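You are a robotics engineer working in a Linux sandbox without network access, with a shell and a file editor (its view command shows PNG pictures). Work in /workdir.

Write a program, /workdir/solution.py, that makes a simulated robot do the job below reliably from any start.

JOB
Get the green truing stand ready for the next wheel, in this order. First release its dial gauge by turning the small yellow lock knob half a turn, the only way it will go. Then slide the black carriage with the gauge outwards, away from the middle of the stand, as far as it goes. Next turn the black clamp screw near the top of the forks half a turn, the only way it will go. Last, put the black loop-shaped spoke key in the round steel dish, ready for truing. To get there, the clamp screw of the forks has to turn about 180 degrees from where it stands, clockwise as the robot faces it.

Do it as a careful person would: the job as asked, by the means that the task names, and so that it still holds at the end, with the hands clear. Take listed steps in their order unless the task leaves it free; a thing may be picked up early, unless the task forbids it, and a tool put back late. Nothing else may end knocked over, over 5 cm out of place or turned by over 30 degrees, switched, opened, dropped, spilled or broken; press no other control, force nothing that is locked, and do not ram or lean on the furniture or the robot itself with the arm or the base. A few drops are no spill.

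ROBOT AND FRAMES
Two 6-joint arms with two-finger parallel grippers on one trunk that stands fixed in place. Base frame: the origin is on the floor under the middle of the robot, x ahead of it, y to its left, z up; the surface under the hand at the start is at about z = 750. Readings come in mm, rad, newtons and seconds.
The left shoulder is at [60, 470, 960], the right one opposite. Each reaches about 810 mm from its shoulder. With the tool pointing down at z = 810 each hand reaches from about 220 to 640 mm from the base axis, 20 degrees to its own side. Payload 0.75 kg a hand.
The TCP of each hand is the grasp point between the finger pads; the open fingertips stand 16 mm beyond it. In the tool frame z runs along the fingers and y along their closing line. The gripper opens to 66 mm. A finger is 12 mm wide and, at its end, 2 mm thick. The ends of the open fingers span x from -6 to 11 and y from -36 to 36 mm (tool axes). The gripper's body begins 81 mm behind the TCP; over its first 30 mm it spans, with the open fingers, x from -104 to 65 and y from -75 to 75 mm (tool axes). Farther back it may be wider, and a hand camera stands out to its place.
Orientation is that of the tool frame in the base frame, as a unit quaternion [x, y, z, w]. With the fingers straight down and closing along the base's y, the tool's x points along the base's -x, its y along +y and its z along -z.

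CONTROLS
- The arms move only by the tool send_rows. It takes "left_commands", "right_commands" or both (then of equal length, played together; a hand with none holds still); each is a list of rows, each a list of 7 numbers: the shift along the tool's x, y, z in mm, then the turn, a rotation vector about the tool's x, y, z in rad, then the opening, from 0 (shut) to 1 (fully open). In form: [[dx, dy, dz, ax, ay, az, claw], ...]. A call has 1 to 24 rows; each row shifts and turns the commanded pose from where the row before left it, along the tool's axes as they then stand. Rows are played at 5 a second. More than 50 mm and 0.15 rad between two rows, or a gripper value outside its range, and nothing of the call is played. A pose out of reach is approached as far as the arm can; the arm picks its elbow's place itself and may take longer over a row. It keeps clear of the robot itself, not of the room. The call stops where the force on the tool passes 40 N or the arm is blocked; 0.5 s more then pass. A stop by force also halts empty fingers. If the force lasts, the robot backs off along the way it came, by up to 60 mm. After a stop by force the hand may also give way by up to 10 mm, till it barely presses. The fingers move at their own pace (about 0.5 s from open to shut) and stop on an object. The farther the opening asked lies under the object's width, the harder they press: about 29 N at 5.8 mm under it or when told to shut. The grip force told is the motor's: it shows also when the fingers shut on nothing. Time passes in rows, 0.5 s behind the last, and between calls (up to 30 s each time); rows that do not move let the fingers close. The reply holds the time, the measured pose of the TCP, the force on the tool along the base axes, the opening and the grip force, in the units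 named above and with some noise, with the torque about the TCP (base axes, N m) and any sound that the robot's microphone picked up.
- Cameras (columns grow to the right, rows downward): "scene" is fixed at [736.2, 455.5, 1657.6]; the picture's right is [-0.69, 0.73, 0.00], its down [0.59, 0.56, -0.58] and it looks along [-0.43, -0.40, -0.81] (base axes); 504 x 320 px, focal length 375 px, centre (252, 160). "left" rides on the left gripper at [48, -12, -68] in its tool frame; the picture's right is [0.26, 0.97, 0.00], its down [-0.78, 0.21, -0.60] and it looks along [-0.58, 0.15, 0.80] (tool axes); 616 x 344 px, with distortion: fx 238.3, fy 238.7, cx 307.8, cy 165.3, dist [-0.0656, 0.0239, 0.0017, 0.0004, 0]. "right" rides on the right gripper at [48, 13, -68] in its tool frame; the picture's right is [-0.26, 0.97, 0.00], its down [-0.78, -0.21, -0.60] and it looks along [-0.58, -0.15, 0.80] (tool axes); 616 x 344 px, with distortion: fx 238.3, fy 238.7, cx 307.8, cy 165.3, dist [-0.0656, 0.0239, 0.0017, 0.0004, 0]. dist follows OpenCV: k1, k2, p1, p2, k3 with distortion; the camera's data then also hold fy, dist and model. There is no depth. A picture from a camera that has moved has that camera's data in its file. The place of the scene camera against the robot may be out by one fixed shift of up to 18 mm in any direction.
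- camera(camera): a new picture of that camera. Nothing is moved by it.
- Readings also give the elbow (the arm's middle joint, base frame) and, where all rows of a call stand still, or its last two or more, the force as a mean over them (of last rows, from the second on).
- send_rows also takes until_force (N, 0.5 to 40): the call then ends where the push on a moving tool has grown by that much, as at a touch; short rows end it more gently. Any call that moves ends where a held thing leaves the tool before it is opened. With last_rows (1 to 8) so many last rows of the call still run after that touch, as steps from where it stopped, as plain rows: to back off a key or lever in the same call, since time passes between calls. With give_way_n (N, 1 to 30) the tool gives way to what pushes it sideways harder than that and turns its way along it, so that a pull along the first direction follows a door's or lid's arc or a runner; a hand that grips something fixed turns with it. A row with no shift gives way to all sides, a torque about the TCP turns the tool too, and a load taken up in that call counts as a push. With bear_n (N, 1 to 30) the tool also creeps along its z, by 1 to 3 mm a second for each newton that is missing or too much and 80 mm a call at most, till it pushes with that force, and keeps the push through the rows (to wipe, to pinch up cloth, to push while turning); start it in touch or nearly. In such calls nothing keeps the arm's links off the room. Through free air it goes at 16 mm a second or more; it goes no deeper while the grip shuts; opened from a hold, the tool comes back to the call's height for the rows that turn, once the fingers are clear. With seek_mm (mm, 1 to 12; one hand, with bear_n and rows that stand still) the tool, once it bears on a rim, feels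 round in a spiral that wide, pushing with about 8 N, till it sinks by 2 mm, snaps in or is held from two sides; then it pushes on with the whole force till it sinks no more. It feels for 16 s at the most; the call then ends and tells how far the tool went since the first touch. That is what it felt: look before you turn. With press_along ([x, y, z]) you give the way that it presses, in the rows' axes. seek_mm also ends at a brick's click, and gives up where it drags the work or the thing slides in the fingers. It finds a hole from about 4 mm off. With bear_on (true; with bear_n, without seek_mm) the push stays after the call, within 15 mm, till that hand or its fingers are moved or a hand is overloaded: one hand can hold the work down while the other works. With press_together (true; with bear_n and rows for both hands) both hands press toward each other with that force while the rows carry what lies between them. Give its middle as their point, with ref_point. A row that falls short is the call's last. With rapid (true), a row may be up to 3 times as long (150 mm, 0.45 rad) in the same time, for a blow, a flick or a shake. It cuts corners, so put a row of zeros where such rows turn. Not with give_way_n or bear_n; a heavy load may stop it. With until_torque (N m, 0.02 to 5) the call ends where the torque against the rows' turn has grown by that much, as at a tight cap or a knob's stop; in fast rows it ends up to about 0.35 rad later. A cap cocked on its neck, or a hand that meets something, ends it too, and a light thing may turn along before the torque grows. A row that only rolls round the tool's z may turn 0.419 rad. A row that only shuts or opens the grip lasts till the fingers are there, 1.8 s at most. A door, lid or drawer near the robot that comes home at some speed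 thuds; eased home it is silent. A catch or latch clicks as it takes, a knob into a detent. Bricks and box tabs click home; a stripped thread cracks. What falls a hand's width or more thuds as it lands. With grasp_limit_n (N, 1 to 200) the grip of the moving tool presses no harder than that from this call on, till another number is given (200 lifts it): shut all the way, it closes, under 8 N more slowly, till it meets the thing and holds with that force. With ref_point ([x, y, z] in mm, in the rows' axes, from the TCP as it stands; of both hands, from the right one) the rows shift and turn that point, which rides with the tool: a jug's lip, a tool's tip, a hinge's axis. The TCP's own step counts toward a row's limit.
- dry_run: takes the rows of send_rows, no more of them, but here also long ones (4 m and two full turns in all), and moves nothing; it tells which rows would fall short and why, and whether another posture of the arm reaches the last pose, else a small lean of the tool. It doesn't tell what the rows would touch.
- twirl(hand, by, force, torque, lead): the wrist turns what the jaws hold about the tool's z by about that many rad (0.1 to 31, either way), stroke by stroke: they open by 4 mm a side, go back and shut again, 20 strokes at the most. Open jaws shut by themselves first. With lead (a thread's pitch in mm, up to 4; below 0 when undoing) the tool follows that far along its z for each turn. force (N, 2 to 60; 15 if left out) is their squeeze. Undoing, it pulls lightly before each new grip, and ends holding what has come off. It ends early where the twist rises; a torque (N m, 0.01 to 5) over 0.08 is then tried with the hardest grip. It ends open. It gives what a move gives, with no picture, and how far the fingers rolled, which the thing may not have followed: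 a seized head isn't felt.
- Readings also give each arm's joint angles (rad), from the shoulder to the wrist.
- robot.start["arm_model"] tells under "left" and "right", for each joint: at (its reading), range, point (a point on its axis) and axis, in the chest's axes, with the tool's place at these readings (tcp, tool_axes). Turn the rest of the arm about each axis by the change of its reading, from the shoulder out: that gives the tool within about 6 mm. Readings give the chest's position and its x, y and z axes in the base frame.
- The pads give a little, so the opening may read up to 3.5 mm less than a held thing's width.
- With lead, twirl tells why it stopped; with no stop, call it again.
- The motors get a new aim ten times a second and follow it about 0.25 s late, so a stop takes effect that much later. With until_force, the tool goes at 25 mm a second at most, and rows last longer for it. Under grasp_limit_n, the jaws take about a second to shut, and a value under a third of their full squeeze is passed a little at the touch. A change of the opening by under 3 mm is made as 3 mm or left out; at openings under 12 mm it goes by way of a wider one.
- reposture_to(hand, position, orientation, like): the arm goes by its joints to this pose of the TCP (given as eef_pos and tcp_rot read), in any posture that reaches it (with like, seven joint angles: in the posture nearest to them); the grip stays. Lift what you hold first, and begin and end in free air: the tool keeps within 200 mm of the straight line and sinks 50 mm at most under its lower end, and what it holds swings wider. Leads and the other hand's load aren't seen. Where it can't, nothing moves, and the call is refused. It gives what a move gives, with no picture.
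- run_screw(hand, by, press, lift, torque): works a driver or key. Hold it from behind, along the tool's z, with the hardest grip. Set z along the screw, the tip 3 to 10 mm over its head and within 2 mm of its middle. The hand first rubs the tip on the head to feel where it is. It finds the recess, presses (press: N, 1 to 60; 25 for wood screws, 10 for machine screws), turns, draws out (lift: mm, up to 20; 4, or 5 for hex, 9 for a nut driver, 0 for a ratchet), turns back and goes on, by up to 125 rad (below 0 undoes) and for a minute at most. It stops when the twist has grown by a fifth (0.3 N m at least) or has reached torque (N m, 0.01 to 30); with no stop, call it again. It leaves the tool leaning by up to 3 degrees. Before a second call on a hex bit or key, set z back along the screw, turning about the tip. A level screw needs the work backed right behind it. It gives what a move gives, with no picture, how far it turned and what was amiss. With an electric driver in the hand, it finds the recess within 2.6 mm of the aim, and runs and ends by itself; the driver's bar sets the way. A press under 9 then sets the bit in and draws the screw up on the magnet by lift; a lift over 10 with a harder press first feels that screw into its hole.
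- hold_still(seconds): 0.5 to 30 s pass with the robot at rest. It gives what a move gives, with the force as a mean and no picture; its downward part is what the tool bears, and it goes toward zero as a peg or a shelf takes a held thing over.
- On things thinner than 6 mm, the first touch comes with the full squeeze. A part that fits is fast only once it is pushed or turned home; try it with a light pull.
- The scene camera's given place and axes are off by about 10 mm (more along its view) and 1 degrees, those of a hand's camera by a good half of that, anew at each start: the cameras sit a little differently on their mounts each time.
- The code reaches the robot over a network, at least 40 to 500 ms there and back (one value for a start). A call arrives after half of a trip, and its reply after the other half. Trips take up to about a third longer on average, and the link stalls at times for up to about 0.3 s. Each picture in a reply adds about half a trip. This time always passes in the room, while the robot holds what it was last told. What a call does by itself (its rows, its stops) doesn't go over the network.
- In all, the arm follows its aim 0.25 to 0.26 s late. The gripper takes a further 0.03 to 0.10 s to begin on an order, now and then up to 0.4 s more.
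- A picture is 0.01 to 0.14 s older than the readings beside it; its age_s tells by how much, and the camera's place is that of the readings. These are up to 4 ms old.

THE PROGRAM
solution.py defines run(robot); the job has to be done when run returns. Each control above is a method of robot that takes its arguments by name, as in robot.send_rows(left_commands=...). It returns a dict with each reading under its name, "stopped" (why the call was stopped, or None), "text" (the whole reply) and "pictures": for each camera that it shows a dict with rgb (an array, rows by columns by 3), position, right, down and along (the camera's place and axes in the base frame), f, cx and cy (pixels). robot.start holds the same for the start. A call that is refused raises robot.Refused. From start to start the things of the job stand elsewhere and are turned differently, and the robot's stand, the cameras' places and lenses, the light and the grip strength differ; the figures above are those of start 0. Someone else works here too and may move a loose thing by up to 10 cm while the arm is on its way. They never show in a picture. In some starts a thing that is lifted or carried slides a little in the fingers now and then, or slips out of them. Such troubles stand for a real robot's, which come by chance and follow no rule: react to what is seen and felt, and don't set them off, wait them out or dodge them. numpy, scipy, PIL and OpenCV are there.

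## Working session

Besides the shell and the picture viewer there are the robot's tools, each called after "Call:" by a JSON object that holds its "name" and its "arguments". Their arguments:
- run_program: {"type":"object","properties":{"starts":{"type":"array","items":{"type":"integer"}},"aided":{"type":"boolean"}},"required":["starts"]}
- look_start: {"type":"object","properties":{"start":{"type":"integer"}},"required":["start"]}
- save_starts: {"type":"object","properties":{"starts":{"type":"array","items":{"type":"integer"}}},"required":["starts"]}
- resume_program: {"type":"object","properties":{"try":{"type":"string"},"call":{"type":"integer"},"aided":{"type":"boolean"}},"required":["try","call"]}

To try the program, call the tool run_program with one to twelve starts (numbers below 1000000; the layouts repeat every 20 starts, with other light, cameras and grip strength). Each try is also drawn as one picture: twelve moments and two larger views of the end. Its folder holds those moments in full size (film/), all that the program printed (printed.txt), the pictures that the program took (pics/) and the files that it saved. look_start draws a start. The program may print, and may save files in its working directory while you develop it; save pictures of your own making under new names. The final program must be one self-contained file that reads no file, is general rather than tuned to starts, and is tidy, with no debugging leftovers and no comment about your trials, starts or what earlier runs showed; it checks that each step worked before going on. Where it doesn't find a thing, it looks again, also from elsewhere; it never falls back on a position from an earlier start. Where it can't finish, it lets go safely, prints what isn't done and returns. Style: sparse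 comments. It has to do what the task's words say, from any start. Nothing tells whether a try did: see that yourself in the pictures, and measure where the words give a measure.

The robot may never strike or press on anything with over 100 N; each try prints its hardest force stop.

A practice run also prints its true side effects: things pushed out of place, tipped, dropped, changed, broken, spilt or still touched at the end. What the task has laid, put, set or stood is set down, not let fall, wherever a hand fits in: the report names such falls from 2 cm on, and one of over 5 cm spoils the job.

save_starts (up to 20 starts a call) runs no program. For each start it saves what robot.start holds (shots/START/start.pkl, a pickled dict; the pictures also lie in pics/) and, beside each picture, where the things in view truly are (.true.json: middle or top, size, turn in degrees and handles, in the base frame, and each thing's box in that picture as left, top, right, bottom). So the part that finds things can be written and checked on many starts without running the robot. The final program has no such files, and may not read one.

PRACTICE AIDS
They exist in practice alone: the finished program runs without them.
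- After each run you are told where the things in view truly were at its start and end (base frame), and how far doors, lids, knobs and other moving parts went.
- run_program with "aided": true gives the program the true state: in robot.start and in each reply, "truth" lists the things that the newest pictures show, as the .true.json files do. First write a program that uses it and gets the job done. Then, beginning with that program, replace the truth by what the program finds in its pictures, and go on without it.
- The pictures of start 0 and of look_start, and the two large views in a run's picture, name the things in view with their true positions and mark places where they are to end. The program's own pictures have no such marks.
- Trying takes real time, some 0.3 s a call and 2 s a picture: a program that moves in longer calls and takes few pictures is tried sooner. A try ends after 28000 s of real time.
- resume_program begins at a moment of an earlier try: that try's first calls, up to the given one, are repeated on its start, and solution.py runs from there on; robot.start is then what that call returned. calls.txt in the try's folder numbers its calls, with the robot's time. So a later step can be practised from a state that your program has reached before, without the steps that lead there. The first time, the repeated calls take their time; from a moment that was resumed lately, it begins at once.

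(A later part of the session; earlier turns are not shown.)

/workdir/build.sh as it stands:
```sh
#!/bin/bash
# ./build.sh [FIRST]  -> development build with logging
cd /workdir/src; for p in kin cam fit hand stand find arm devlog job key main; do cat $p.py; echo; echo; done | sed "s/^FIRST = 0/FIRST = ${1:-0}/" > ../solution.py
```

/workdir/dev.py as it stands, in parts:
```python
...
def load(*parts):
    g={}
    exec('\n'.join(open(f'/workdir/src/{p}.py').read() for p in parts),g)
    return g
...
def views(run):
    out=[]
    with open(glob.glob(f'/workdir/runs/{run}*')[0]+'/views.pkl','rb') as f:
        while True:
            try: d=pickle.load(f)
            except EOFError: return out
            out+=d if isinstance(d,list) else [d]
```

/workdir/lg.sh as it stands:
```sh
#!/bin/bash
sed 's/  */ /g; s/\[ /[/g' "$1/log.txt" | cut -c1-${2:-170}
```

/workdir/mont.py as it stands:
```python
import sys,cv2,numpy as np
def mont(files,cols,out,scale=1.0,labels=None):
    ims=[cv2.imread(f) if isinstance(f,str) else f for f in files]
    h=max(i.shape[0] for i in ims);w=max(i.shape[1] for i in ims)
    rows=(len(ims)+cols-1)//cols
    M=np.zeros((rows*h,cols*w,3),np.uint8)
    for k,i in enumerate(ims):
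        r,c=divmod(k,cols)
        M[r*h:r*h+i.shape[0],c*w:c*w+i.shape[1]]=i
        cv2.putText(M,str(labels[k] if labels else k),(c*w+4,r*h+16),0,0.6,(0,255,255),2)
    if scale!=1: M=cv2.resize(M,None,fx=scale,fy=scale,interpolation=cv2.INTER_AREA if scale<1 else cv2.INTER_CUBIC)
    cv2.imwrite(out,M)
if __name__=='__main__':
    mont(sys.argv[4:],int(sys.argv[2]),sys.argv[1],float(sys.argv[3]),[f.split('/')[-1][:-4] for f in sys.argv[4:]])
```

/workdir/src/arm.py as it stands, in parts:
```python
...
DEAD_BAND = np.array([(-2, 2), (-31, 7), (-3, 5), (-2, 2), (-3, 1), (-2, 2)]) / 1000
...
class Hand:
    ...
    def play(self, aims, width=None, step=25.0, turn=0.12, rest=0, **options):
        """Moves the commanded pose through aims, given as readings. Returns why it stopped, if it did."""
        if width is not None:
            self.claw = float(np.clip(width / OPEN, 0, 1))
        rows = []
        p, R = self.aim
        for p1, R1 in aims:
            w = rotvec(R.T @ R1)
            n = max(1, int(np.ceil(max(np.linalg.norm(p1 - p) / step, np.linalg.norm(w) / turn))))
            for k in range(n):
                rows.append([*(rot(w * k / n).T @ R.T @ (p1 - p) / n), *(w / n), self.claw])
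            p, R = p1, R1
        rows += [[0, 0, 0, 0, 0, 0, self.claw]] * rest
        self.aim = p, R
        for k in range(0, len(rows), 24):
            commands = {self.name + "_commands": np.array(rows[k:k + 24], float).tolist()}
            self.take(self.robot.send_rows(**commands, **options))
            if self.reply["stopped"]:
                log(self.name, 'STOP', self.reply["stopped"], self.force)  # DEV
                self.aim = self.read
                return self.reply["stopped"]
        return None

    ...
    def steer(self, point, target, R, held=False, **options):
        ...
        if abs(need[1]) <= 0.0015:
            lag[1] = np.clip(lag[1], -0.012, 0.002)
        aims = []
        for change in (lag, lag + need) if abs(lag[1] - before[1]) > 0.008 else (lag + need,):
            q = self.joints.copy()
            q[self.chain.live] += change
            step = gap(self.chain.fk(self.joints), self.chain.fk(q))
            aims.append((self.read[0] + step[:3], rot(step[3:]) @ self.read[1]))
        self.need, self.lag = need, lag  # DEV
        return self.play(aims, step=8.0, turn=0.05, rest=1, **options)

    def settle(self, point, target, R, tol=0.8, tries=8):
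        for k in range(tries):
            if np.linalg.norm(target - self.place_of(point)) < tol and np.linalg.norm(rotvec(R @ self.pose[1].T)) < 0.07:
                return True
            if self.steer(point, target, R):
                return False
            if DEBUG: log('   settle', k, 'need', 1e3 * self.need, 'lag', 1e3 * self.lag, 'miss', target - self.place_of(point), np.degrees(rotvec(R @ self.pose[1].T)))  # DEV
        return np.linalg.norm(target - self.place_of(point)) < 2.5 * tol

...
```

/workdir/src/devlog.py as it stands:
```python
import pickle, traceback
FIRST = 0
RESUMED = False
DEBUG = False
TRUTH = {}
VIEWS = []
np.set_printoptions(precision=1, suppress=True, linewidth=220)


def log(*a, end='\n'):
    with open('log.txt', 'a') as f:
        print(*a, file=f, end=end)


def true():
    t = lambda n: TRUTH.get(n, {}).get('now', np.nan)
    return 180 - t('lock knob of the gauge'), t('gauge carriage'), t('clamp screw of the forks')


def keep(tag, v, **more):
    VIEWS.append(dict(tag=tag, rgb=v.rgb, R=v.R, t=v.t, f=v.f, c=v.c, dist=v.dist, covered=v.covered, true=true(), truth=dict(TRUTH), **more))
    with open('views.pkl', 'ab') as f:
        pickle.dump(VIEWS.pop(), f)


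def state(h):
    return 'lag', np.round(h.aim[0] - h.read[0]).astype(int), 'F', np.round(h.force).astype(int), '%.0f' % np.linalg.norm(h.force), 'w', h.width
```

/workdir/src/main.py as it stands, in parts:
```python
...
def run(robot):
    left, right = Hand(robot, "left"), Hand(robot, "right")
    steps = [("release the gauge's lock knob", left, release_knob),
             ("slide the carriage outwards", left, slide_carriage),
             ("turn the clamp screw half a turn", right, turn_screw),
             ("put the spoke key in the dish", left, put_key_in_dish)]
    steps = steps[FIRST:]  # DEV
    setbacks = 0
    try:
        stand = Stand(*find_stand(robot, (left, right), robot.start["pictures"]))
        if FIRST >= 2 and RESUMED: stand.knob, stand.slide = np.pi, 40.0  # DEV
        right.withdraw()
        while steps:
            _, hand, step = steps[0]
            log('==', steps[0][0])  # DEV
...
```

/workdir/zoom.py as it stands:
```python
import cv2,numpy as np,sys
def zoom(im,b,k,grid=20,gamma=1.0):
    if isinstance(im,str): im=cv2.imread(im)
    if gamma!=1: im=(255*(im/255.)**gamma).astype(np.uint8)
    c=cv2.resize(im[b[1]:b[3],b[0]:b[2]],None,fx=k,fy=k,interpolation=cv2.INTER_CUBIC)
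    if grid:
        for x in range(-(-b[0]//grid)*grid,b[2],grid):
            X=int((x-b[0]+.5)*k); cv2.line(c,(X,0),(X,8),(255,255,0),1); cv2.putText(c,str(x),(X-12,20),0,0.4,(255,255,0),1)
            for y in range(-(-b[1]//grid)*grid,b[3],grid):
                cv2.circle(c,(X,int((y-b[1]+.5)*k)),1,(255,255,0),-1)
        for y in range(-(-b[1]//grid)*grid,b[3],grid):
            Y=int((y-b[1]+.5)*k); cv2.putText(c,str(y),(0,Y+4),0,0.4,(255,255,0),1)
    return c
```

Call:
{"name": "run_program", "arguments": {"starts": [27,39,23], "aided": true}}

```text
start 27: the program ran to its end; ended at 433 s after 303 calls; force stops 0; side effects: none; picture: runs/012_start27/film.png
truly, at the start (base frame, mm): lock knob of the gauge middle [431.0, 58.0, 781.0], turned to 180.0 degrees (shut 0.0, open 180.0); gauge carriage middle [431.0, 23.0, 837.0], slid to 0.0 (shut 0.0, open 40.0); clamp screw of the forks middle [395.0, -100.0, 940.0], turned to 0.0 degrees (shut 0.0, open 1080.0); spoke key middle [307.0, 60.0, 754.0], turned -140.0 degrees; steel parts dish middle [555.0, 324.0, 771.0], turned -165.0 degrees; moving fork middle [437.0, -100.0, 954.0], slid to 0.0 (shut 0.0, open 7.0); gauge plunger middle [483.0, 21.0, 863.0], slid to -0.0 (shut 0.0, open 8.0); truing stand middle [500.0, -65.0, 879.0], turned -180.0 degrees
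truly, at the end (base frame, mm): lock knob of the gauge middle [391.0, 58.0, 781.0], turned to 0.0 degrees (shut 0.0, open 180.0); gauge carriage middle [391.0, 23.0, 837.0], slid to 40.0 (shut 0.0, open 40.0); clamp screw of the forks middle [395.0, -100.0, 940.0], turned to 179.0 degrees (shut 0.0, open 1080.0); spoke key middle [307.0, 60.0, 754.0], turned -140.0 degrees; steel parts dish middle [555.0, 324.0, 771.0], turned -165.0 degrees; moving fork middle [438.0, -100.0, 954.0], slid to 1.2 (shut 0.0, open 7.0); gauge plunger middle [443.0, 22.0, 863.0], slid to -0.0 (shut 0.0, open 8.0); truing stand middle [500.0, -65.0, 879.0], turned -180.0 degrees; spoke 2 anticlockwise of the valve hole middle [627.0, -517.0, 862.0], turned to -0.0 degrees (shut 0.0, open 25.0); spoke 4 anticlockwise of the valve hole middle [628.0, -532.0, 867.0], turned to -0.0 degrees (shut 0.0, open 25.0); spoke 28 anticlockwise of the valve hole middle [653.0, -460.0, 846.0], turned to -0.0 degrees (shut 0.0, open 25.0)
truly, parts that move: lock knob of the gauge turns from 0 (shut) to 180 (open) degrees: 180 at the start, -0 to 180 on the way, 0 at the end; gauge carriage slides from 0 (shut) to 40 (open) mm: 0 at the start, 0 to 40 on the way, 40 at the end; clamp screw of the forks turns from 0 (shut) to 1080 (open) degrees: 0 at the start, 0 to 179 on the way, 179 at the end; moving fork slides from 0 (shut) to 7 (open) mm: 0 at the start, 0 to 1.2 on the way, 1.2 at the end; gauge plunger slides from 0 (shut) to 8 (open) mm: -0 at the start, -0 to -0 on the way, -0 at the end; gauge needle turns from -5 (shut) to 600 (open) degrees: -0 at the start, -0 to -0 on the way, -0 at the end; spoke 4 anticlockwise of the valve hole turns from 0 (shut) to 25 (open) degrees: -0 at the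 start, -0 to -0 on the way, -0 at the end; spoke 2 anticlockwise of the valve hole turns from 0 (shut) to 25 (open) degrees: -0 at the start, -0 to -0 on the way, -0 at the end
Stopped, as the spoke key was not found. Not done: put the spoke key in the dish.

start 39: the program ran to its end; ended at 1212 s after 676 calls; force stops 0; side effects: none; picture: runs/012_start39/film.png
truly, at the start (base frame, mm): lock knob of the gauge middle [481.0, 8.0, 781.0], turned to 180.0 degrees (shut 0.0, open 180.0); gauge carriage middle [481.0, -27.0, 837.0], slid to 0.0 (shut 0.0, open 40.0); clamp screw of the forks middle [445.0, -150.0, 940.0], turned to 0.0 degrees (shut 0.0, open 1080.0); spoke key middle [424.0, 148.0, 754.0], turned -96.0 degrees; steel parts dish middle [562.0, 141.0, 771.0], turned 7.0 degrees; moving fork middle [487.0, -150.0, 954.0], slid to 0.0 (shut 0.0, open 7.0); gauge plunger middle [533.0, -29.0, 863.0], slid to -0.0 (shut 0.0, open 8.0); truing stand middle [550.0, -115.0, 879.0], turned 180.0 degrees
truly, at the end (base frame, mm): lock knob of the gauge middle [441.0, 8.0, 781.0], turned to 0.0 degrees (shut 0.0, open 180.0); gauge carriage middle [441.0, -27.0, 837.0], slid to 40.0 (shut 0.0, open 40.0); clamp screw of the forks middle [445.0, -150.0, 940.0], turned to 180.4 degrees (shut 0.0, open 1080.0); spoke key middle [424.0, 148.0, 754.0], turned -96.0 degrees; steel parts dish middle [562.0, 141.0, 771.0], turned 7.0 degrees; moving fork middle [488.0, -150.0, 954.0], slid to 1.2 (shut 0.0, open 7.0); gauge needle middle [441.0, -18.0, 867.0], turned to -0.0 degrees (shut -5.0, open 600.0); gauge plunger middle [493.0, -29.0, 863.0], slid to -0.0 (shut 0.0, open 8.0); truing stand middle [550.0, -115.0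, 879.0], turned 180.0 degrees
truly, parts that move: lock knob of the gauge turns from 0 (shut) to 180 (open) degrees: 180 at the start, -0 to 180 on the way, 0 at the end; gauge carriage slides from 0 (shut) to 40 (open) mm: 0 at the start, 0 to 40 on the way, 40 at the end; clamp screw of the forks turns from 0 (shut) to 1080 (open) degrees: 0 at the start, 0 to 180.4 on the way, 180.4 at the end; moving fork slides from 0 (shut) to 7 (open) mm: 0 at the start, 0 to 1.2 on the way, 1.2 at the end; gauge plunger slides from 0 (shut) to 8 (open) mm: -0 at the start, -0 to -0 on the way, -0 at the end; gauge needle turns from -5 (shut) to 600 (open) degrees: -0 at the start, -0 to -0 on the way, -0 at the end
Stopped, as the spoke key would not stay in the fingers. Not done: put the spoke key in the dish.

start 23: the program ran to its end; ended at 558 s after 351 calls; force stops 0; side effects: none; picture: runs/012_start23/film.png
truly, at the start (base frame, mm): lock knob of the gauge middle [431.0, 58.0, 781.0], turned to 180.0 degrees (shut 0.0, open 180.0); gauge carriage middle [431.0, 23.0, 837.0], slid to 0.0 (shut 0.0, open 40.0); clamp screw of the forks middle [395.0, -100.0, 940.0], turned to 0.0 degrees (shut 0.0, open 1080.0); spoke key middle [328.0, 281.0, 754.0], turned 39.0 degrees; steel parts dish middle [475.0, 224.0, 771.0], turned -67.0 degrees; moving fork middle [437.0, -100.0, 954.0], slid to 0.0 (shut 0.0, open 7.0); gauge needle middle [431.0, 32.0, 867.0], turned to -0.0 degrees (shut -5.0, open 600.0); gauge plunger middle [483.0, 21.0, 863.0], slid to -0.0 (shut 0.0, open 8.0); truing stand middle [500.0, -65.0, 879.0], turned -180.0 degrees
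truly, at the end (base frame, mm): lock knob of the gauge middle [391.0, 58.0, 781.0], turned to 0.0 degrees (shut 0.0, open 180.0); gauge carriage middle [391.0, 23.0, 837.0], slid to 40.0 (shut 0.0, open 40.0); clamp screw of the forks middle [395.0, -100.0, 940.0], turned to 178.3 degrees (shut 0.0, open 1080.0); spoke key middle [481.0, 222.0, 768.0], turned -24.0 degrees; steel parts dish middle [475.0, 224.0, 771.0], turned -67.0 degrees; moving fork middle [438.0, -100.0, 954.0], slid to 1.2 (shut 0.0, open 7.0); truing stand middle [500.0, -65.0, 879.0], turned -180.0 degrees; spoke 2 anticlockwise of the valve hole middle [627.0, -517.0, 862.0], turned to -0.0 degrees (shut 0.0, open 25.0); spoke 4 anticlockwise of the valve hole middle [628.0, -532.0, 867.0], turned to -0.0 degrees (shut 0.0, open 25.0); spoke 28 anticlockwise of the valve hole middle [653.0, -460.0, 846.0], turned to -0.0 degrees (shut 0.0, open 25.0)
truly, parts that move: lock knob of the gauge turns from 0 (shut) to 180 (open) degrees: 180 at the start, -0 to 180 on the way, 0 at the end; gauge carriage slides from 0 (shut) to 40 (open) mm: 0 at the start, 0 to 40 on the way, 40 at the end; clamp screw of the forks turns from 0 (shut) to 1080 (open) degrees: 0 at the start, 0 to 178.4 on the way, 178.3 at the end; moving fork slides from 0 (shut) to 7 (open) mm: 0 at the start, 0 to 1.2 on the way, 1.2 at the end; gauge needle turns from -5 (shut) to 600 (open) degrees: -0 at the start, -0 to -0 on the way, -0 at the end; gauge plunger slides from 0 (shut) to 8 (open) mm: -0 at the start, -0 to -0 on the way, -0 at the end; spoke 2 anticlockwise of the valve hole turns from 0 (shut) to 25 (open) degrees: -0 at the start, -0 to -0 on the way, -0 at the end; spoke 4 anticlockwise of the valve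 hole turns from 0 (shut) to 25 (open) degrees: -0 at the start, -0 to -0 on the way, -0 at the end
Stopped, as the spoke key was not found. Not done: put the spoke key in the dish.
```

```bash
cd /workdir; for s in 23 27 39; do echo "#### $s"; ./lg.sh runs/012_start$s 130 | grep -E "^(stroke| knob| slide| screw|stand|left|right|SETBACK)" | tr '\n' ';' | sed 's/ true//g' | cut -c1-1100; echo; ./lg.sh runs/012_start$s 130 | sed -n '/put the spoke/,$p' | head -42; done
```

```text
#### 23
left mount 0.59 [44.7 -11.6 -68.5] [47.2 -11. -67.3];right mount 0.54 [41.5 8.1 -67.2] [49.5 14.4 -66.3];stand [496.1 -66.2 750. ] [489.4 -69.1 750. ] [0.2 -2.9]; knob -0.1 (0.37) [0. 0. 0.];stroke 58 -20 21; knob 38.0 (0.52) [38.8 -0. 0. ];stroke 58 -20 21; knob 113.1 (0.47) [110.1 0. 0. ];stroke 76 -59 -34; knob 132.0 (0.46) [133.2 0. 0. ];stroke 76 -58 -34; knob 144.5 (0.47) [145.4 -0. 0. ];stroke 76 -58 -34; knob 169.3 (0.48) [169.5 -0. 0. ];stroke 58 -11 4; knob 180.1 (0.53) [180. -0. 0.]; slide 0.1 (0.54) [180. -0. 0.]; slide 40.0 (0.54) [180. 40. 0.]; screw 1.6 (0.52) [180. 40. 0.]; screw 178.8 (0.49) [180. 40. 178.3];SETBACK Traceback (most recent call last):;SETBACK Traceback (most recent call last):;SETBACK Traceback (most recent call last):;

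== put the spoke key in the dish
 look at [465. 199. 750.]
 spot steel dish 0.91 0.71 [473.5 217.8 750. ] -0 [-1.3 -0.6 -5.5] [-0.5 1.1 -0. ]
 look at [320. 260. 750.]
 spot spoke key 0.99 0.48 [332.4 278.6 750. ] 33 [-1.2 -0.7 -5.4] [-0.5 1. -0. ]
 grasps [52.7 22.2 10.4 7.8 8.5 16.1 40.2 51.7 32.2 23.5 20.7 21.4 29.5 62.4]
pick 67.87787788221439 0
 spot spoke key 0.97 0.60 [332.8 281.1 750. ] 32 [-1.3 -0.7 -2.6] [-0.6 1.1 -0. ]
 spot spoke key 0.99 0.53 [331.6 280.9 750. ] 31 [-1.1 -0.5 -1.4] [-0.4 0.9 -0. ]
 down [0.6 1.4 4.1] lag [-6 2 -8] F [1 -2 8] 8 w 59.6
 down [0.8 0.7 2.2] lag [-6 2 -9] F [4 -1 7] 8 w 59.6
 down [-1.2 0.4 -0.3] lag [0 -2 -6] F [-8 9 5] 13 w 59.6
 down [-0.2 -0.2 -0.9] lag [1 0 -8] F [-14 8 17] 24 w 58.4
 shut lag [-1 1 -8] F [-12 8 12] 19 w 40.7
 lifted [3. -1. 21.] lag [0 0 3] F [7 -6 -10] 14 w 40.7
 carried [326.2 275.3 826.4] lag [3 -3 6] F [-1 0 -11] 11 w 40.7
 carried [472.4 217.3 822. ] lag [2 1 -5] F [-16 9 2] 18 w 40.7
 spot steel dish 0.60 0.73 [476.5 221.4 750. ] -0 [-1.1 -1.1 -1.7] [-0.9 0.9 -0. ]
 down [3.3 -2.3 10.3] lag [-6 5 -11] F [16 -10 9] 21 w 40.5
 down [0.6 0.5 10.7] lag [-1 1 -7] F [-16 11 5] 20 w 40.5
 down [0.9 0.1 10.7] lag [-2 0 -10] F [-16 10 7] 20 w 40.5
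 down [2.2 -0.6 10.6] lag [-2 0 -5] F [12 -6 7] 15 w 40.5
 down [2.2 -0.6 10.6] lag [-4 0 -7] F [11 -6 10] 16 w 40.5
 down [2.2 -0.7 10.6] lag [-7 1 -10] F [14 -6 10] 18 w 40.5
 down [-0.1 -0.7 10.8] lag [-2 -1 -6] F [-16 11 4] 20 w 40.5
 down [-0.1 -0.8 10.7] lag [-1 0 -8] F [-14 10 5] 18 w 40.5
 release lag [-1 0 -8] F [-14 10 5] 18 w 40.5
 look at [482.3 215. 750. ]
 spot spoke key 0.98 0.38 [490.9 213.5 750. ] -28 not spotted
 look at [474. 190. 750.]
 spot spoke key 0.99 0.37 [492.1 211.9 750. ] -40 not spotted
 look at [416. 160. 750.]
 spot spoke key 0.87 0.44 [498.3 204. 750. ] -30 not spotted
 look at [330. 300. 750.]
 spot spoke key 0.99 0.45 [490.4 186.7 750. ] -30 [-1.3 -1. -1.7] [-0.8 1.1 -0. ]
 spot spoke key 0.99 0.37 [492.5 217.4 750. ] -31 not spotted
 look at [300. 130. 750.]
 not spotted
 look at [450. 180. 750.]
 spot spoke key 1.00 0.40 [495.3 207.4 750. ] -30 not spotted
 look at [570. 200. 750.]
 spot spoke key 0.80 0.32 [479.2 237.1 750. ] 119 not spotted
#### 27
left mount 0.52 [50.3 -9.4 -76.5] [47.9 -11.2 -67.5];right mount 0.53 [50.9 16.6 -67.9] [48.5 13.6 -67.6];stand [483.9 -51.6 750. ] [504.3 -66.3 750. ] [0.1 1.1]; knob 0.1 (0.39) [0. 0. 0.];stroke 58 -20 21; knob 39.3 (0.48) [39.6 -0. 0. ];stroke 58 -20 21; knob 113.1 (0.50) [110.9 0. 0. ];stroke 76 -59 -34; knob 130.4 (0.47) [130.9 -0. 0. ];stroke 76 -58 -34; knob 143.8 (0.48) [144.3 -0. 0. ];stroke 76 -58 -34; knob 164.3 (0.47) [164.4 -0. 0. ];stroke 58 -16 4; knob 180.1 (0.54) [180. -0. 0.]; slide 0.3 (0.54) [180. -0. 0.]; slide 40.0 (0.54) [180. 40. 0.]; screw -0.7 (0.44) [180. 40. 0.]; screw 180.1 (0.53) [180. 40. 179.];SETBACK Traceback (most recent call last):;SETBACK Traceback (most recent call last):;SETBACK Traceback (most recent call last):;

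== put the spoke key in the dish
 look at [516. 310. 750.]
 spot steel dish 0.89 0.70 [552.9 332.8 750. ] 0 [1.2 0.6 -2.7] [0.5 -0.9 -0. ]
 look at [302. -14. 750.]
 spot spoke key 0.99 0.41 [318.1 74.6 750. ] -1 not spotted
 look at [330. 190. 750.]
 not spotted
 look at [330. 300. 750.]
 not spotted
 look at [300. 130. 750.]
 spot spoke key 0.96 0.38 [309.2 76.5 750. ] -160 not spotted
 look at [450. 180. 750.]
 spot spoke key 1.00 0.37 [319. 56.2 750. ] -121 not spotted
 look at [570. 200. 750.]
 not spotted
 look at [540. 350. 750.]
 not spotted
 look at [420. 430. 750.]
 not spotted
SETBACK Traceback (most recent call last):
 File "solution.py", line 1305, in run
 step(hand, stand)
 ~~~~^^^^^^^^^^^^^
 File "solution.py", line 1259, in put_key_in_dish
 raise Failed("the spoke key was not found")
<run_path>.Failed: the spoke key was not found

== put the spoke key in the dish
 look at [513. 310. 750.]
 spot steel dish 0.89 0.67 [552.1 332.9 750. ] -0 [1. 0.6 -2.4] [0.5 -0.8 0. ]
 look at [296. -14. 750.]
 spot spoke key 1.00 0.55 [303. 67.8 750. ] -138 [1. 0.5 -1.9] [0.4 -0.8 0. ]
 spot spoke key 0.97 0.40 [314.5 82.8 750. ] 90 not spotted
 look at [324. 188. 750.]
 spot spoke key 0.80 0.36 [319.9 67.8 750. ] -110 not spotted
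 look at [330. 300. 750.]
 not spotted
 look at [300. 130. 750.]
 spot spoke key 0.95 0.43 [313.3 71.8 750. ] -131 not spotted
 look at [450. 180. 750.]
 spot spoke key 1.00 0.38 [318.8 55.9 750. ] -121 not spotted
 look at [570. 200. 750.]
#### 39
left mount 0.56 [43.9 -5. -63.6] [48.6 -12.2 -67.7];right mount 0.57 [48.9 11.3 -76.4] [48.5 13. -67.3];stand [563.1 -109.5 750. ] [544.4 -129.2 750. ] [0. -4.1]; knob 0.3 (0.40) [0. 0. 0.];stroke 51 -20 21; knob 28.8 (0.53) [29.1 -0. 0. ];stroke 51 -20 21; knob 92.0 (0.44) [93.4 -0. 0. ];stroke 51 11 21; knob 95.3 (0.34) [93.4 0. 0. ];stroke 51 11 21; knob 93.8 (0.44) [93.4 0. 0. ];stroke 51 11 21; knob 106.6 (0.42) [106.3 -0. 0. ];stroke 76 -63 -50; knob 117.9 (0.52) [118.2 0. 0. ];stroke 76 -58 -34; knob 140.2 (0.50) [140.6 -0. 0. ];stroke 76 -58 -34; knob 160.3 (0.47) [161.1 -0. 0. ];stroke 51 -20 4; knob 161.6 (0.54) [161.1 -0. 0. ];stroke 51 -18 4; knob 166.4 (0.55) [166.3 -0. 0. ];stroke 51 -14 4; knob 180.1 (0.56) [180. -0. 0.]; slide 0.5 (0.56) [180. -0. 0.]; slide 0.4 (0.64) [180. 0.4 0. ]; slide 0.5 (0.63) [180. 0.4 0. ]; slide 40.0 (0.65) [180. 40. 0.]; screw 1.3 (0.50) [180. 40. 0.]; screw 181.6 (0.48) [180. 40. 180.4];SETBACK Traceback (most recent call last):;SETBACK Traceback (most recent call last):;SETBACK Traceback (most recent call last):;

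== put the spoke key in the dish
 look at [567. 121. 750.]
 spot steel dish 0.80 0.65 [561.8 143.6 750. ] 0 [2.3 -1.6 -0.9] [-1.7 -2.4 -0. ]
 look at [428. 126. 750.]
 spot spoke key 1.00 0.46 [429.4 151.7 750. ] -93 [2.3 -1.6 0. ] [-1.7 -2.5 0. ]
 grasps [111.6 88.4 76.9 62.9 35.6 28.7 54.7 149.3 131.7 120.3 115.2 90.5 78.6 112.4]
pick -51.942605894857785 20
 spot spoke key 1.00 0.42 [423.7 147.2 750. ] -110 not spotted
 look at [431.7 179.3 750. ]
 spot spoke key 0.99 0.49 [425.5 150.2 750. ] -98 [2.3 -1.6 -0. ] [-1.7 -2.5 -0. ]
 grasps [107.4 84.5 72.8 60.6 34.4 28.3 55. 138.6 120.1 107.9 101.8 75.5 63.3 94.3]
pick -57.22137058378593 20
 spot spoke key 1.00 0.43 [425.7 145.7 750. ] -106 spot spoke key 1.00 0.44 [423.6 146.2 750. ] -111 not spotted
 look at [428.8 176.9 750. ]
 spot spoke key 0.99 0.49 [426.3 150.1 750. ] -94 [2.3 -1.6 0.5] [-1.7 -2.4 0. ]
 grasps [107.5 85.7 73.3 60.7 33.6 26.6 52.3 145.5 128. 116.8 111.3 85.9 74. 106.1]
pick -52.64016640764793 20
 spot spoke key 1.00 0.40 [423.1 146.6 750. ] -110 spot spoke key 1.00 0.48 [427.4 145.7 750. ] -99 [2.3 -1.7 2.1] [-1.9 -2.4 0. ]
 spot spoke key 1.00 0.38 [425. 145.3 750. ] -110 spot spoke key 1.00 0.39 [428.2 144.7 750. ] -102 spot spoke key 1.00 0.39 [425.
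 look at [428.7 161.1 750. ]
 spot spoke key 1.00 0.50 [428. 149.4 750. ] -93 [2.3 -1.7 2.8] [-1.9 -2.4 0. ]
 grasps [110.2 87.2 75.2 62. 34.8 27.7 53.7 148.9 131.1 119.9 114.6 89.5 77.4 109.9]
pick -51.74750112727059 20
 spot spoke key 1.00 0.45 [423.3 146.8 750. ] -110 [2.2 -1.7 1.4] [-1.8 -2.3 0. ]
 look at [428.4 176.6 750. ]
 spot spoke key 1.00 0.49 [426.2 149.8 750. ] -98 [2.2 -1.6 1.2] [-1.7 -2.3 0. ]
 grasps [107.4 85.1 73.4 61.2 34.9 28.9 55.6 139.7 121.2 108.9 102.9 76.6 64.5 95.5]
pick -56.97463090445137 20
 spot spoke key 1.00 0.38 [423.4 160.1 750. ] 129 spot spoke key 1.00 0.43 [424.9 145.8 750. ] -107 spot spoke key 1.00 0.47 [426.
 spot spoke key 1.00 0.37 [425. 145.7 750. ] -111 spot spoke key 1.00 0.36 [425.2 141.6 750. ] -101 spot spoke key 1.00 0.38 [424.
 look at [429.8 160.6 750. ]
 spot spoke key 0.99 0.48 [426.7 150.5 750. ] -94 [2.1 -1.6 2.1] [-1.7 -2.1 0. ]
 grasps [107.2 86. 73.7 61.1 34. 27. 52.7 145.4 127.9 116.6 111.1 85.8 73.8 106. ]
pick -52.900831557192646 20
 spot spoke key 1.00 0.43 [422.6 145.7 750. ] -110 spot spoke key 1.00 0.44 [426.9 146.1 750. ] -99 not spotted
 look at [428.8 178. 750. ]
 spot spoke key 0.99 0.46 [426.1 149.4 750. ] -92 [2.1 -1.6 2.5] [-1.7 -2.1 0. ]
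 grasps [109.3 85.6 73.6 60.5 33.2 25.9 51.9 147.8 130.2 119.2 114. 88.8 76.7 109. ]
pick -51.310236106380856 20
 spot spoke key 1.00 0.45 [426.7 145.6 750. ] -99 [2. -1.6 2.7] [-1.8 -2.1 0. ]
 spot spoke key 1.00 0.40 [424.5 145.3 750. ] -110 spot spoke key 1.00 0.43 [427.9 145.8 750. ] -99 spot spoke key 1.00 0.42 [428.
 look at [428.4 160.3 750. ]
```

```bash
cd /workdir
./lg.sh runs/012_start39 100 | sed -n '4,/turn the clamp/p' | grep -v sight | cut -c1-75 | awk '{printf "%s%s",$0,(NR%2?" |":"\n")}'
python3 - <<'EOF'
from dev import *
g=load('kin','cam','fit','hand','stand','find')
ims=[]
for run,idx in (('012_start23',(0,1,2,3,6)),('012_start27',(0,3,5)),('012_start39',(0,1,3,8))):
    V=[d for d in views(run) if d['tag']=='spot' and d['finder']=='keys_in']
    for i in idx: ims.append(zoom(V[i]['rgb'][...,::-1].copy(),(100,0,516,260),1.1,0,.8))
mont(ims,4,'v/a.png')
EOF
```

```text
== release the gauge's lock knob | knob 0.3 (0.40) true [0. 0. 0.]
stroke 51 -20 21 | in [-0.5 -0.1 -0.3] lag [0 3 -3] F [2 -1 3] 4 w 33.0
 shut lag [0 3 -2] F [1 1 2] 2 w 24.1 | roll -13.7 lag [2 0 -4] F [-22 21 11] 33 w 24.1
 roll -8.0 lag [2 0 -4] F [-20 18 8] 28 w 24.1 | roll -2.4 lag [2 1 -4] F [-22 19 9] 30 w 24.1
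 roll 3.5 lag [2 1 -4] F [-23 16 8] 29 w 24.1 | roll 9.7 lag [1 0 -3] F [-27 21 10] 36 w 24.1
 knob 28.8 (0.53) true [29.1 -0. 0. ] |stroke 51 -20 21
 in [0.7 0.4 -0.1] lag [-4 2 -4] F [4 -3 2] 5 w 29.2 | shut lag [-4 1 -2] F [4 -3 1] 5 w 5.8
 roll -14.1 lag [2 0 -3] F [-22 19 10] 31 w 5.8 | roll -8.2 lag [1 0 -4] F [-23 20 11] 33 w 5.8
 roll -2.1 lag [2 0 -4] F [-24 20 10] 33 w 5.8 | roll 3.9 lag [1 0 -4] F [-26 21 10] 35 w 5.8
 knob 92.0 (0.44) true [93.4 -0. 0. ] |stroke 51 11 21
 in [0.6 -3.4 3.9] lag [1 3 1] F [2 -2 2] 4 w 27.9 | knob 95.3 (0.34) true [93.4 0. 0. ]
stroke 51 11 21 | in [-2.9 0.4 -2.9] lag [2 -1 14] F [21 -14 -4] 25 w 27.5
 knob 93.8 (0.44) true [93.4 0. 0. ] |stroke 51 11 21
 in [2.4 -2.1 1.9] lag [2 0 6] F [-14 10 1] 17 w 27.9 | shut lag [4 0 5] F [-8 7 5] 12 w 5.8
 roll 16.4 lag [0 0 -4] F [-29 23 10] 38 w 5.8 | knob 106.6 (0.42) true [106.3 -0. 0. ]
stroke 76 -63 -50 | in [0.3 -0. -0.1] lag [-2 1 -1] F [2 -2 3] 4 w 27.9
 shut lag [-2 1 -1] F [2 0 3] 4 w 24.1 | roll -58.7 lag [5 -4 21] F [-7 4 -5] 10 w 24.1
 roll -54.3 lag [5 -5 21] F [-10 10 -3] 14 w 24.1 | roll -50.2 lag [5 -5 21] F [-10 10 -2] 14 w 24.1
 knob 117.9 (0.52) true [118.2 0. 0. ] |stroke 76 -58 -34
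 in [-0.2 -0.4 0.1] lag [-2 2 -2] F [-1 4 5] 6 w 28.2 | shut lag [-2 2 -1] F [-4 7 5] 10 w 23.8
 roll -51.8 lag [5 -5 22] F [-16 12 0] 20 w 23.8 | roll -46.0 lag [6 -6 22] F [-11 10 -3] 15 w 23.8
 roll -39.6 lag [7 -3 10] F [-22 21 7] 31 w 23.8 | roll -33.5 lag [8 -1 10] F [-20 18 7] 28 w 23.8
 knob 140.2 (0.50) true [140.6 -0. 0. ] |stroke 76 -58 -34
 in [0.7 -1.2 0.5] lag [1 5 0] F [-4 6 4] 8 w 28.2 | shut lag [2 5 1] F [-2 1 3] 3 w 24.1
 roll -52.0 lag [5 -5 22] F [-6 4 -5] 9 w 24.1 | roll -45.8 lag [7 -6 23] F [-6 4 -5] 9 w 24.1
 roll -39.9 lag [7 -3 10] F [-17 16 5] 24 w 24.1 | roll -33.9 lag [7 2 -1] F [-21 21 13] 32 w 24.1
 knob 160.3 (0.47) true [161.1 -0. 0. ] |stroke 51 -20 4
 in [2.6 -2.4 3.1] lag [4 2 2] F [-11 8 5] 15 w 32.0 | knob 161.6 (0.54) true [161.1 -0. 0. ]
stroke 51 -18 4 | in [1.4 -1.9 2.2] lag [3 2 1] F [-8 6 4] 11 w 31.3
 shut lag [5 3 2] F [-13 10 6] 17 w 23.8 | roll -12.3 lag [3 0 -4] F [-26 23 12] 37 w 23.8
 knob 166.4 (0.55) true [166.3 -0. 0. ] |stroke 51 -14 4
 in [0.2 -0.8 1. ] lag [1 4 -2] F [6 -4 1] 8 w 33.7 | shut lag [2 4 -1] F [2 -2 1] 3 w 24.1
 roll -7.3 lag [2 0 -4] F [-24 22 10] 34 w 23.8 | roll -1.4 lag [2 0 -4] F [-24 20 10] 32 w 23.8
 roll 4.3 lag [1 1 -3] F [-28 24 10] 38 w 24.1 | knob 180.1 (0.56) true [180. -0. 0.]
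== slide the carriage outwards | slide 0.5 (0.56) true [180. -0. 0.]
 in [-1.3 -0.1 -5.5] lag [1 -1 16] F [20 -15 -5] 25 w 45.9 | slide 0.4 (0.64) true [180. 0.4 0. ]
 in [3. -0.6 2.7] lag [2 2 6] F [-13 8 1] 15 w 45.9 | slide 0.5 (0.63) true [180. 0.4 0. ]
 in [-0.4 -0.3 -0.6] lag [-2 2 -3] F [7 -5 2] 9 w 45.9 | shut lag [-2 1 -1] F [-9 7 3] 12 w 34.0
 pull [-6.8 -0.1 -0.2] lag [0 -1 12] F [21 -16 -3] 26 w 34.0 | pull [-12.7 -0.3 -0.1] lag [-2 -1 12] F [21 -16 -5] 27 w 33.7
 pull [-20.3 -0.2 0. ] lag [-1 0 12] F [19 -16 -5] 25 w 33.7 | pull [-27.2 -0.5 0. ] lag [-2 0 12] F [19 -17 -6] 27 w 33.7
 pull [-34.2 -0.6 0.1] lag [-2 1 12] F [18 -17 -6] 25 w 33.7 | pull [-35.2 -0.6 0.2] lag [-7 4 -2] F [15 -14 1] 21 w 34.0
 pull [-36.9 -0.6 0.6] lag [-7 5 -3] F [10 -12 -1] 16 w 34.0 | pull [-39.9 -0.2 0.2] lag [-5 5 -3] F [12 -13 0] 18 w 34.0
 pull [-40.1 -0.2 0.2] lag [-4 1 10] F [24 -23 -7] 34 w 34.0 | pull [-40. -0.3 0.4] lag [-8 3 -2] F [2 -4 0] 5 w 33.7
 slide 40.0 (0.65) true [180. 40. 0.] |== turn the clamp screw half a turn
```

View /workdir/v/a.png

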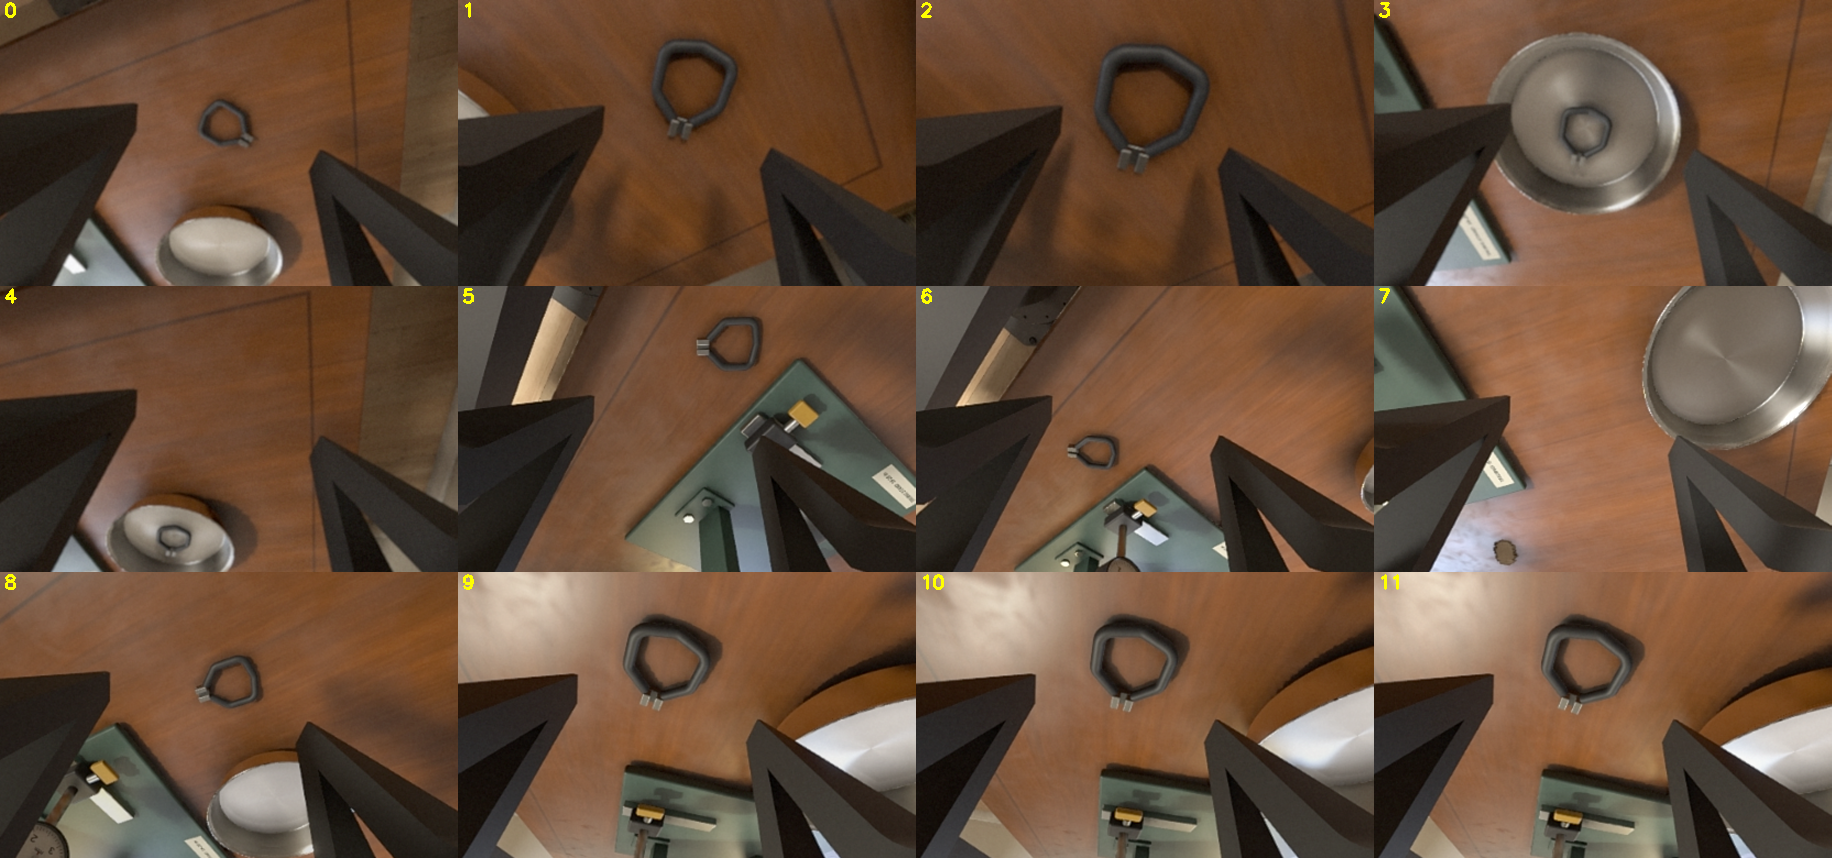

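```bash
cd /workdir && python3 - <<'EOF'
s=open('src/arm.py').read()
s=s.replace('''            if self.reply["stopped"]:
''','''            trace(self, len(rows))  # DEV
            if self.reply["stopped"]:
''').replace("        self.need, self.lag = need, lag  # DEV\n","        self.note = dict(need=need, lag=lag, held=held, miss=miss, two=len(aims))  # DEV\n")
s='\n'.join(l for l in s.split('\n') if 'if DEBUG' not in l)
open('src/arm.py','w').write(s)
s=open('src/devlog.py').read()
s=s.replace("FIRST = 0\n","FIRST = 0\nLAST = 4\n")+'''

def trace(h, rows):
    with open('trace.pkl', 'ab') as f:
        pickle.dump(dict(hand=h.name, aim=h.aim, read=h.read, q=h.joints, t=h.reply['time_s'], F=h.force, w=h.width, rows=rows,
                         band=getattr(h, 'band', DEAD_BAND).copy(), note=h.__dict__.pop('note', None)), f)
'''
open('src/devlog.py','w').write(s)
s=open('src/main.py').read()
s=s.replace("steps[FIRST:]","steps[FIRST:LAST]")
open('src/main.py','w').write(s)
EOF
sed -i 's|sed "s/^FIRST = 0/FIRST = ${1:-0}/"|sed "s/^FIRST = 0/FIRST = ${1:-0}/; s/^LAST = 4/LAST = ${2:-4}/"|' build.sh && ./build.sh 0 2 && grep -n "^FIRST\|^LAST" solution.py
```

```text
806:FIRST = 0
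807:LAST = 2
```

Call:
{"name": "run_program", "arguments": {"starts": [39], "aided": true}}

```text
start 39: the program ran to its end; ended at 317 s after 183 calls; force stops 0; side effects: none; picture: runs/013_start39/film.png
truly, at the start (base frame, mm): lock knob of the gauge middle [481.0, 8.0, 781.0], turned to 180.0 degrees (shut 0.0, open 180.0); gauge carriage middle [481.0, -27.0, 837.0], slid to 0.0 (shut 0.0, open 40.0); clamp screw of the forks middle [445.0, -150.0, 940.0], turned to 0.0 degrees (shut 0.0, open 1080.0); spoke key middle [424.0, 148.0, 754.0], turned -96.0 degrees; steel parts dish middle [562.0, 141.0, 771.0], turned 7.0 degrees; moving fork middle [487.0, -150.0, 954.0], slid to 0.0 (shut 0.0, open 7.0); gauge plunger middle [533.0, -29.0, 863.0], slid to -0.0 (shut 0.0, open 8.0); truing stand middle [550.0, -115.0, 879.0], turned 180.0 degrees
truly, at the end (base frame, mm): lock knob of the gauge middle [441.0, 8.0, 781.0], turned to 0.0 degrees (shut 0.0, open 180.0); gauge carriage middle [441.0, -27.0, 837.0], slid to 40.0 (shut 0.0, open 40.0); clamp screw of the forks middle [445.0, -150.0, 940.0], turned to 0.0 degrees (shut 0.0, open 1080.0); spoke key middle [424.0, 148.0, 754.0], turned -96.0 degrees; steel parts dish middle [562.0, 141.0, 771.0], turned 7.0 degrees; moving fork middle [487.0, -150.0, 954.0], slid to 0.0 (shut 0.0, open 7.0); gauge needle middle [441.0, -18.0, 867.0], turned to -0.0 degrees (shut -5.0, open 600.0); gauge plunger middle [493.0, -29.0, 863.0], slid to -0.0 (shut 0.0, open 8.0); truing stand middle [550.0, -115.0, 879.0], turned 180.0 degrees
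truly, parts that move: lock knob of the gauge turns from 0 (shut) to 180 (open) degrees: 180 at the start, -0 to 180 on the way, 0 at the end; gauge carriage slides from 0 (shut) to 40 (open) mm: 0 at the start, 0 to 40 on the way, 40 at the end; clamp screw of the forks turns from 0 (shut) to 1080 (open) degrees: 0 at the start, 0 to 0 on the way, 0 at the end; moving fork slides from 0 (shut) to 7 (open) mm: 0 at the start, 0 to 0 on the way, 0 at the end; gauge plunger slides from 0 (shut) to 8 (open) mm: -0 at the start, -0 to -0 on the way, -0 at the end; gauge needle turns from -5 (shut) to 600 (open) degrees: -0 at the start, -0 to -0 on the way, -0 at the end
```

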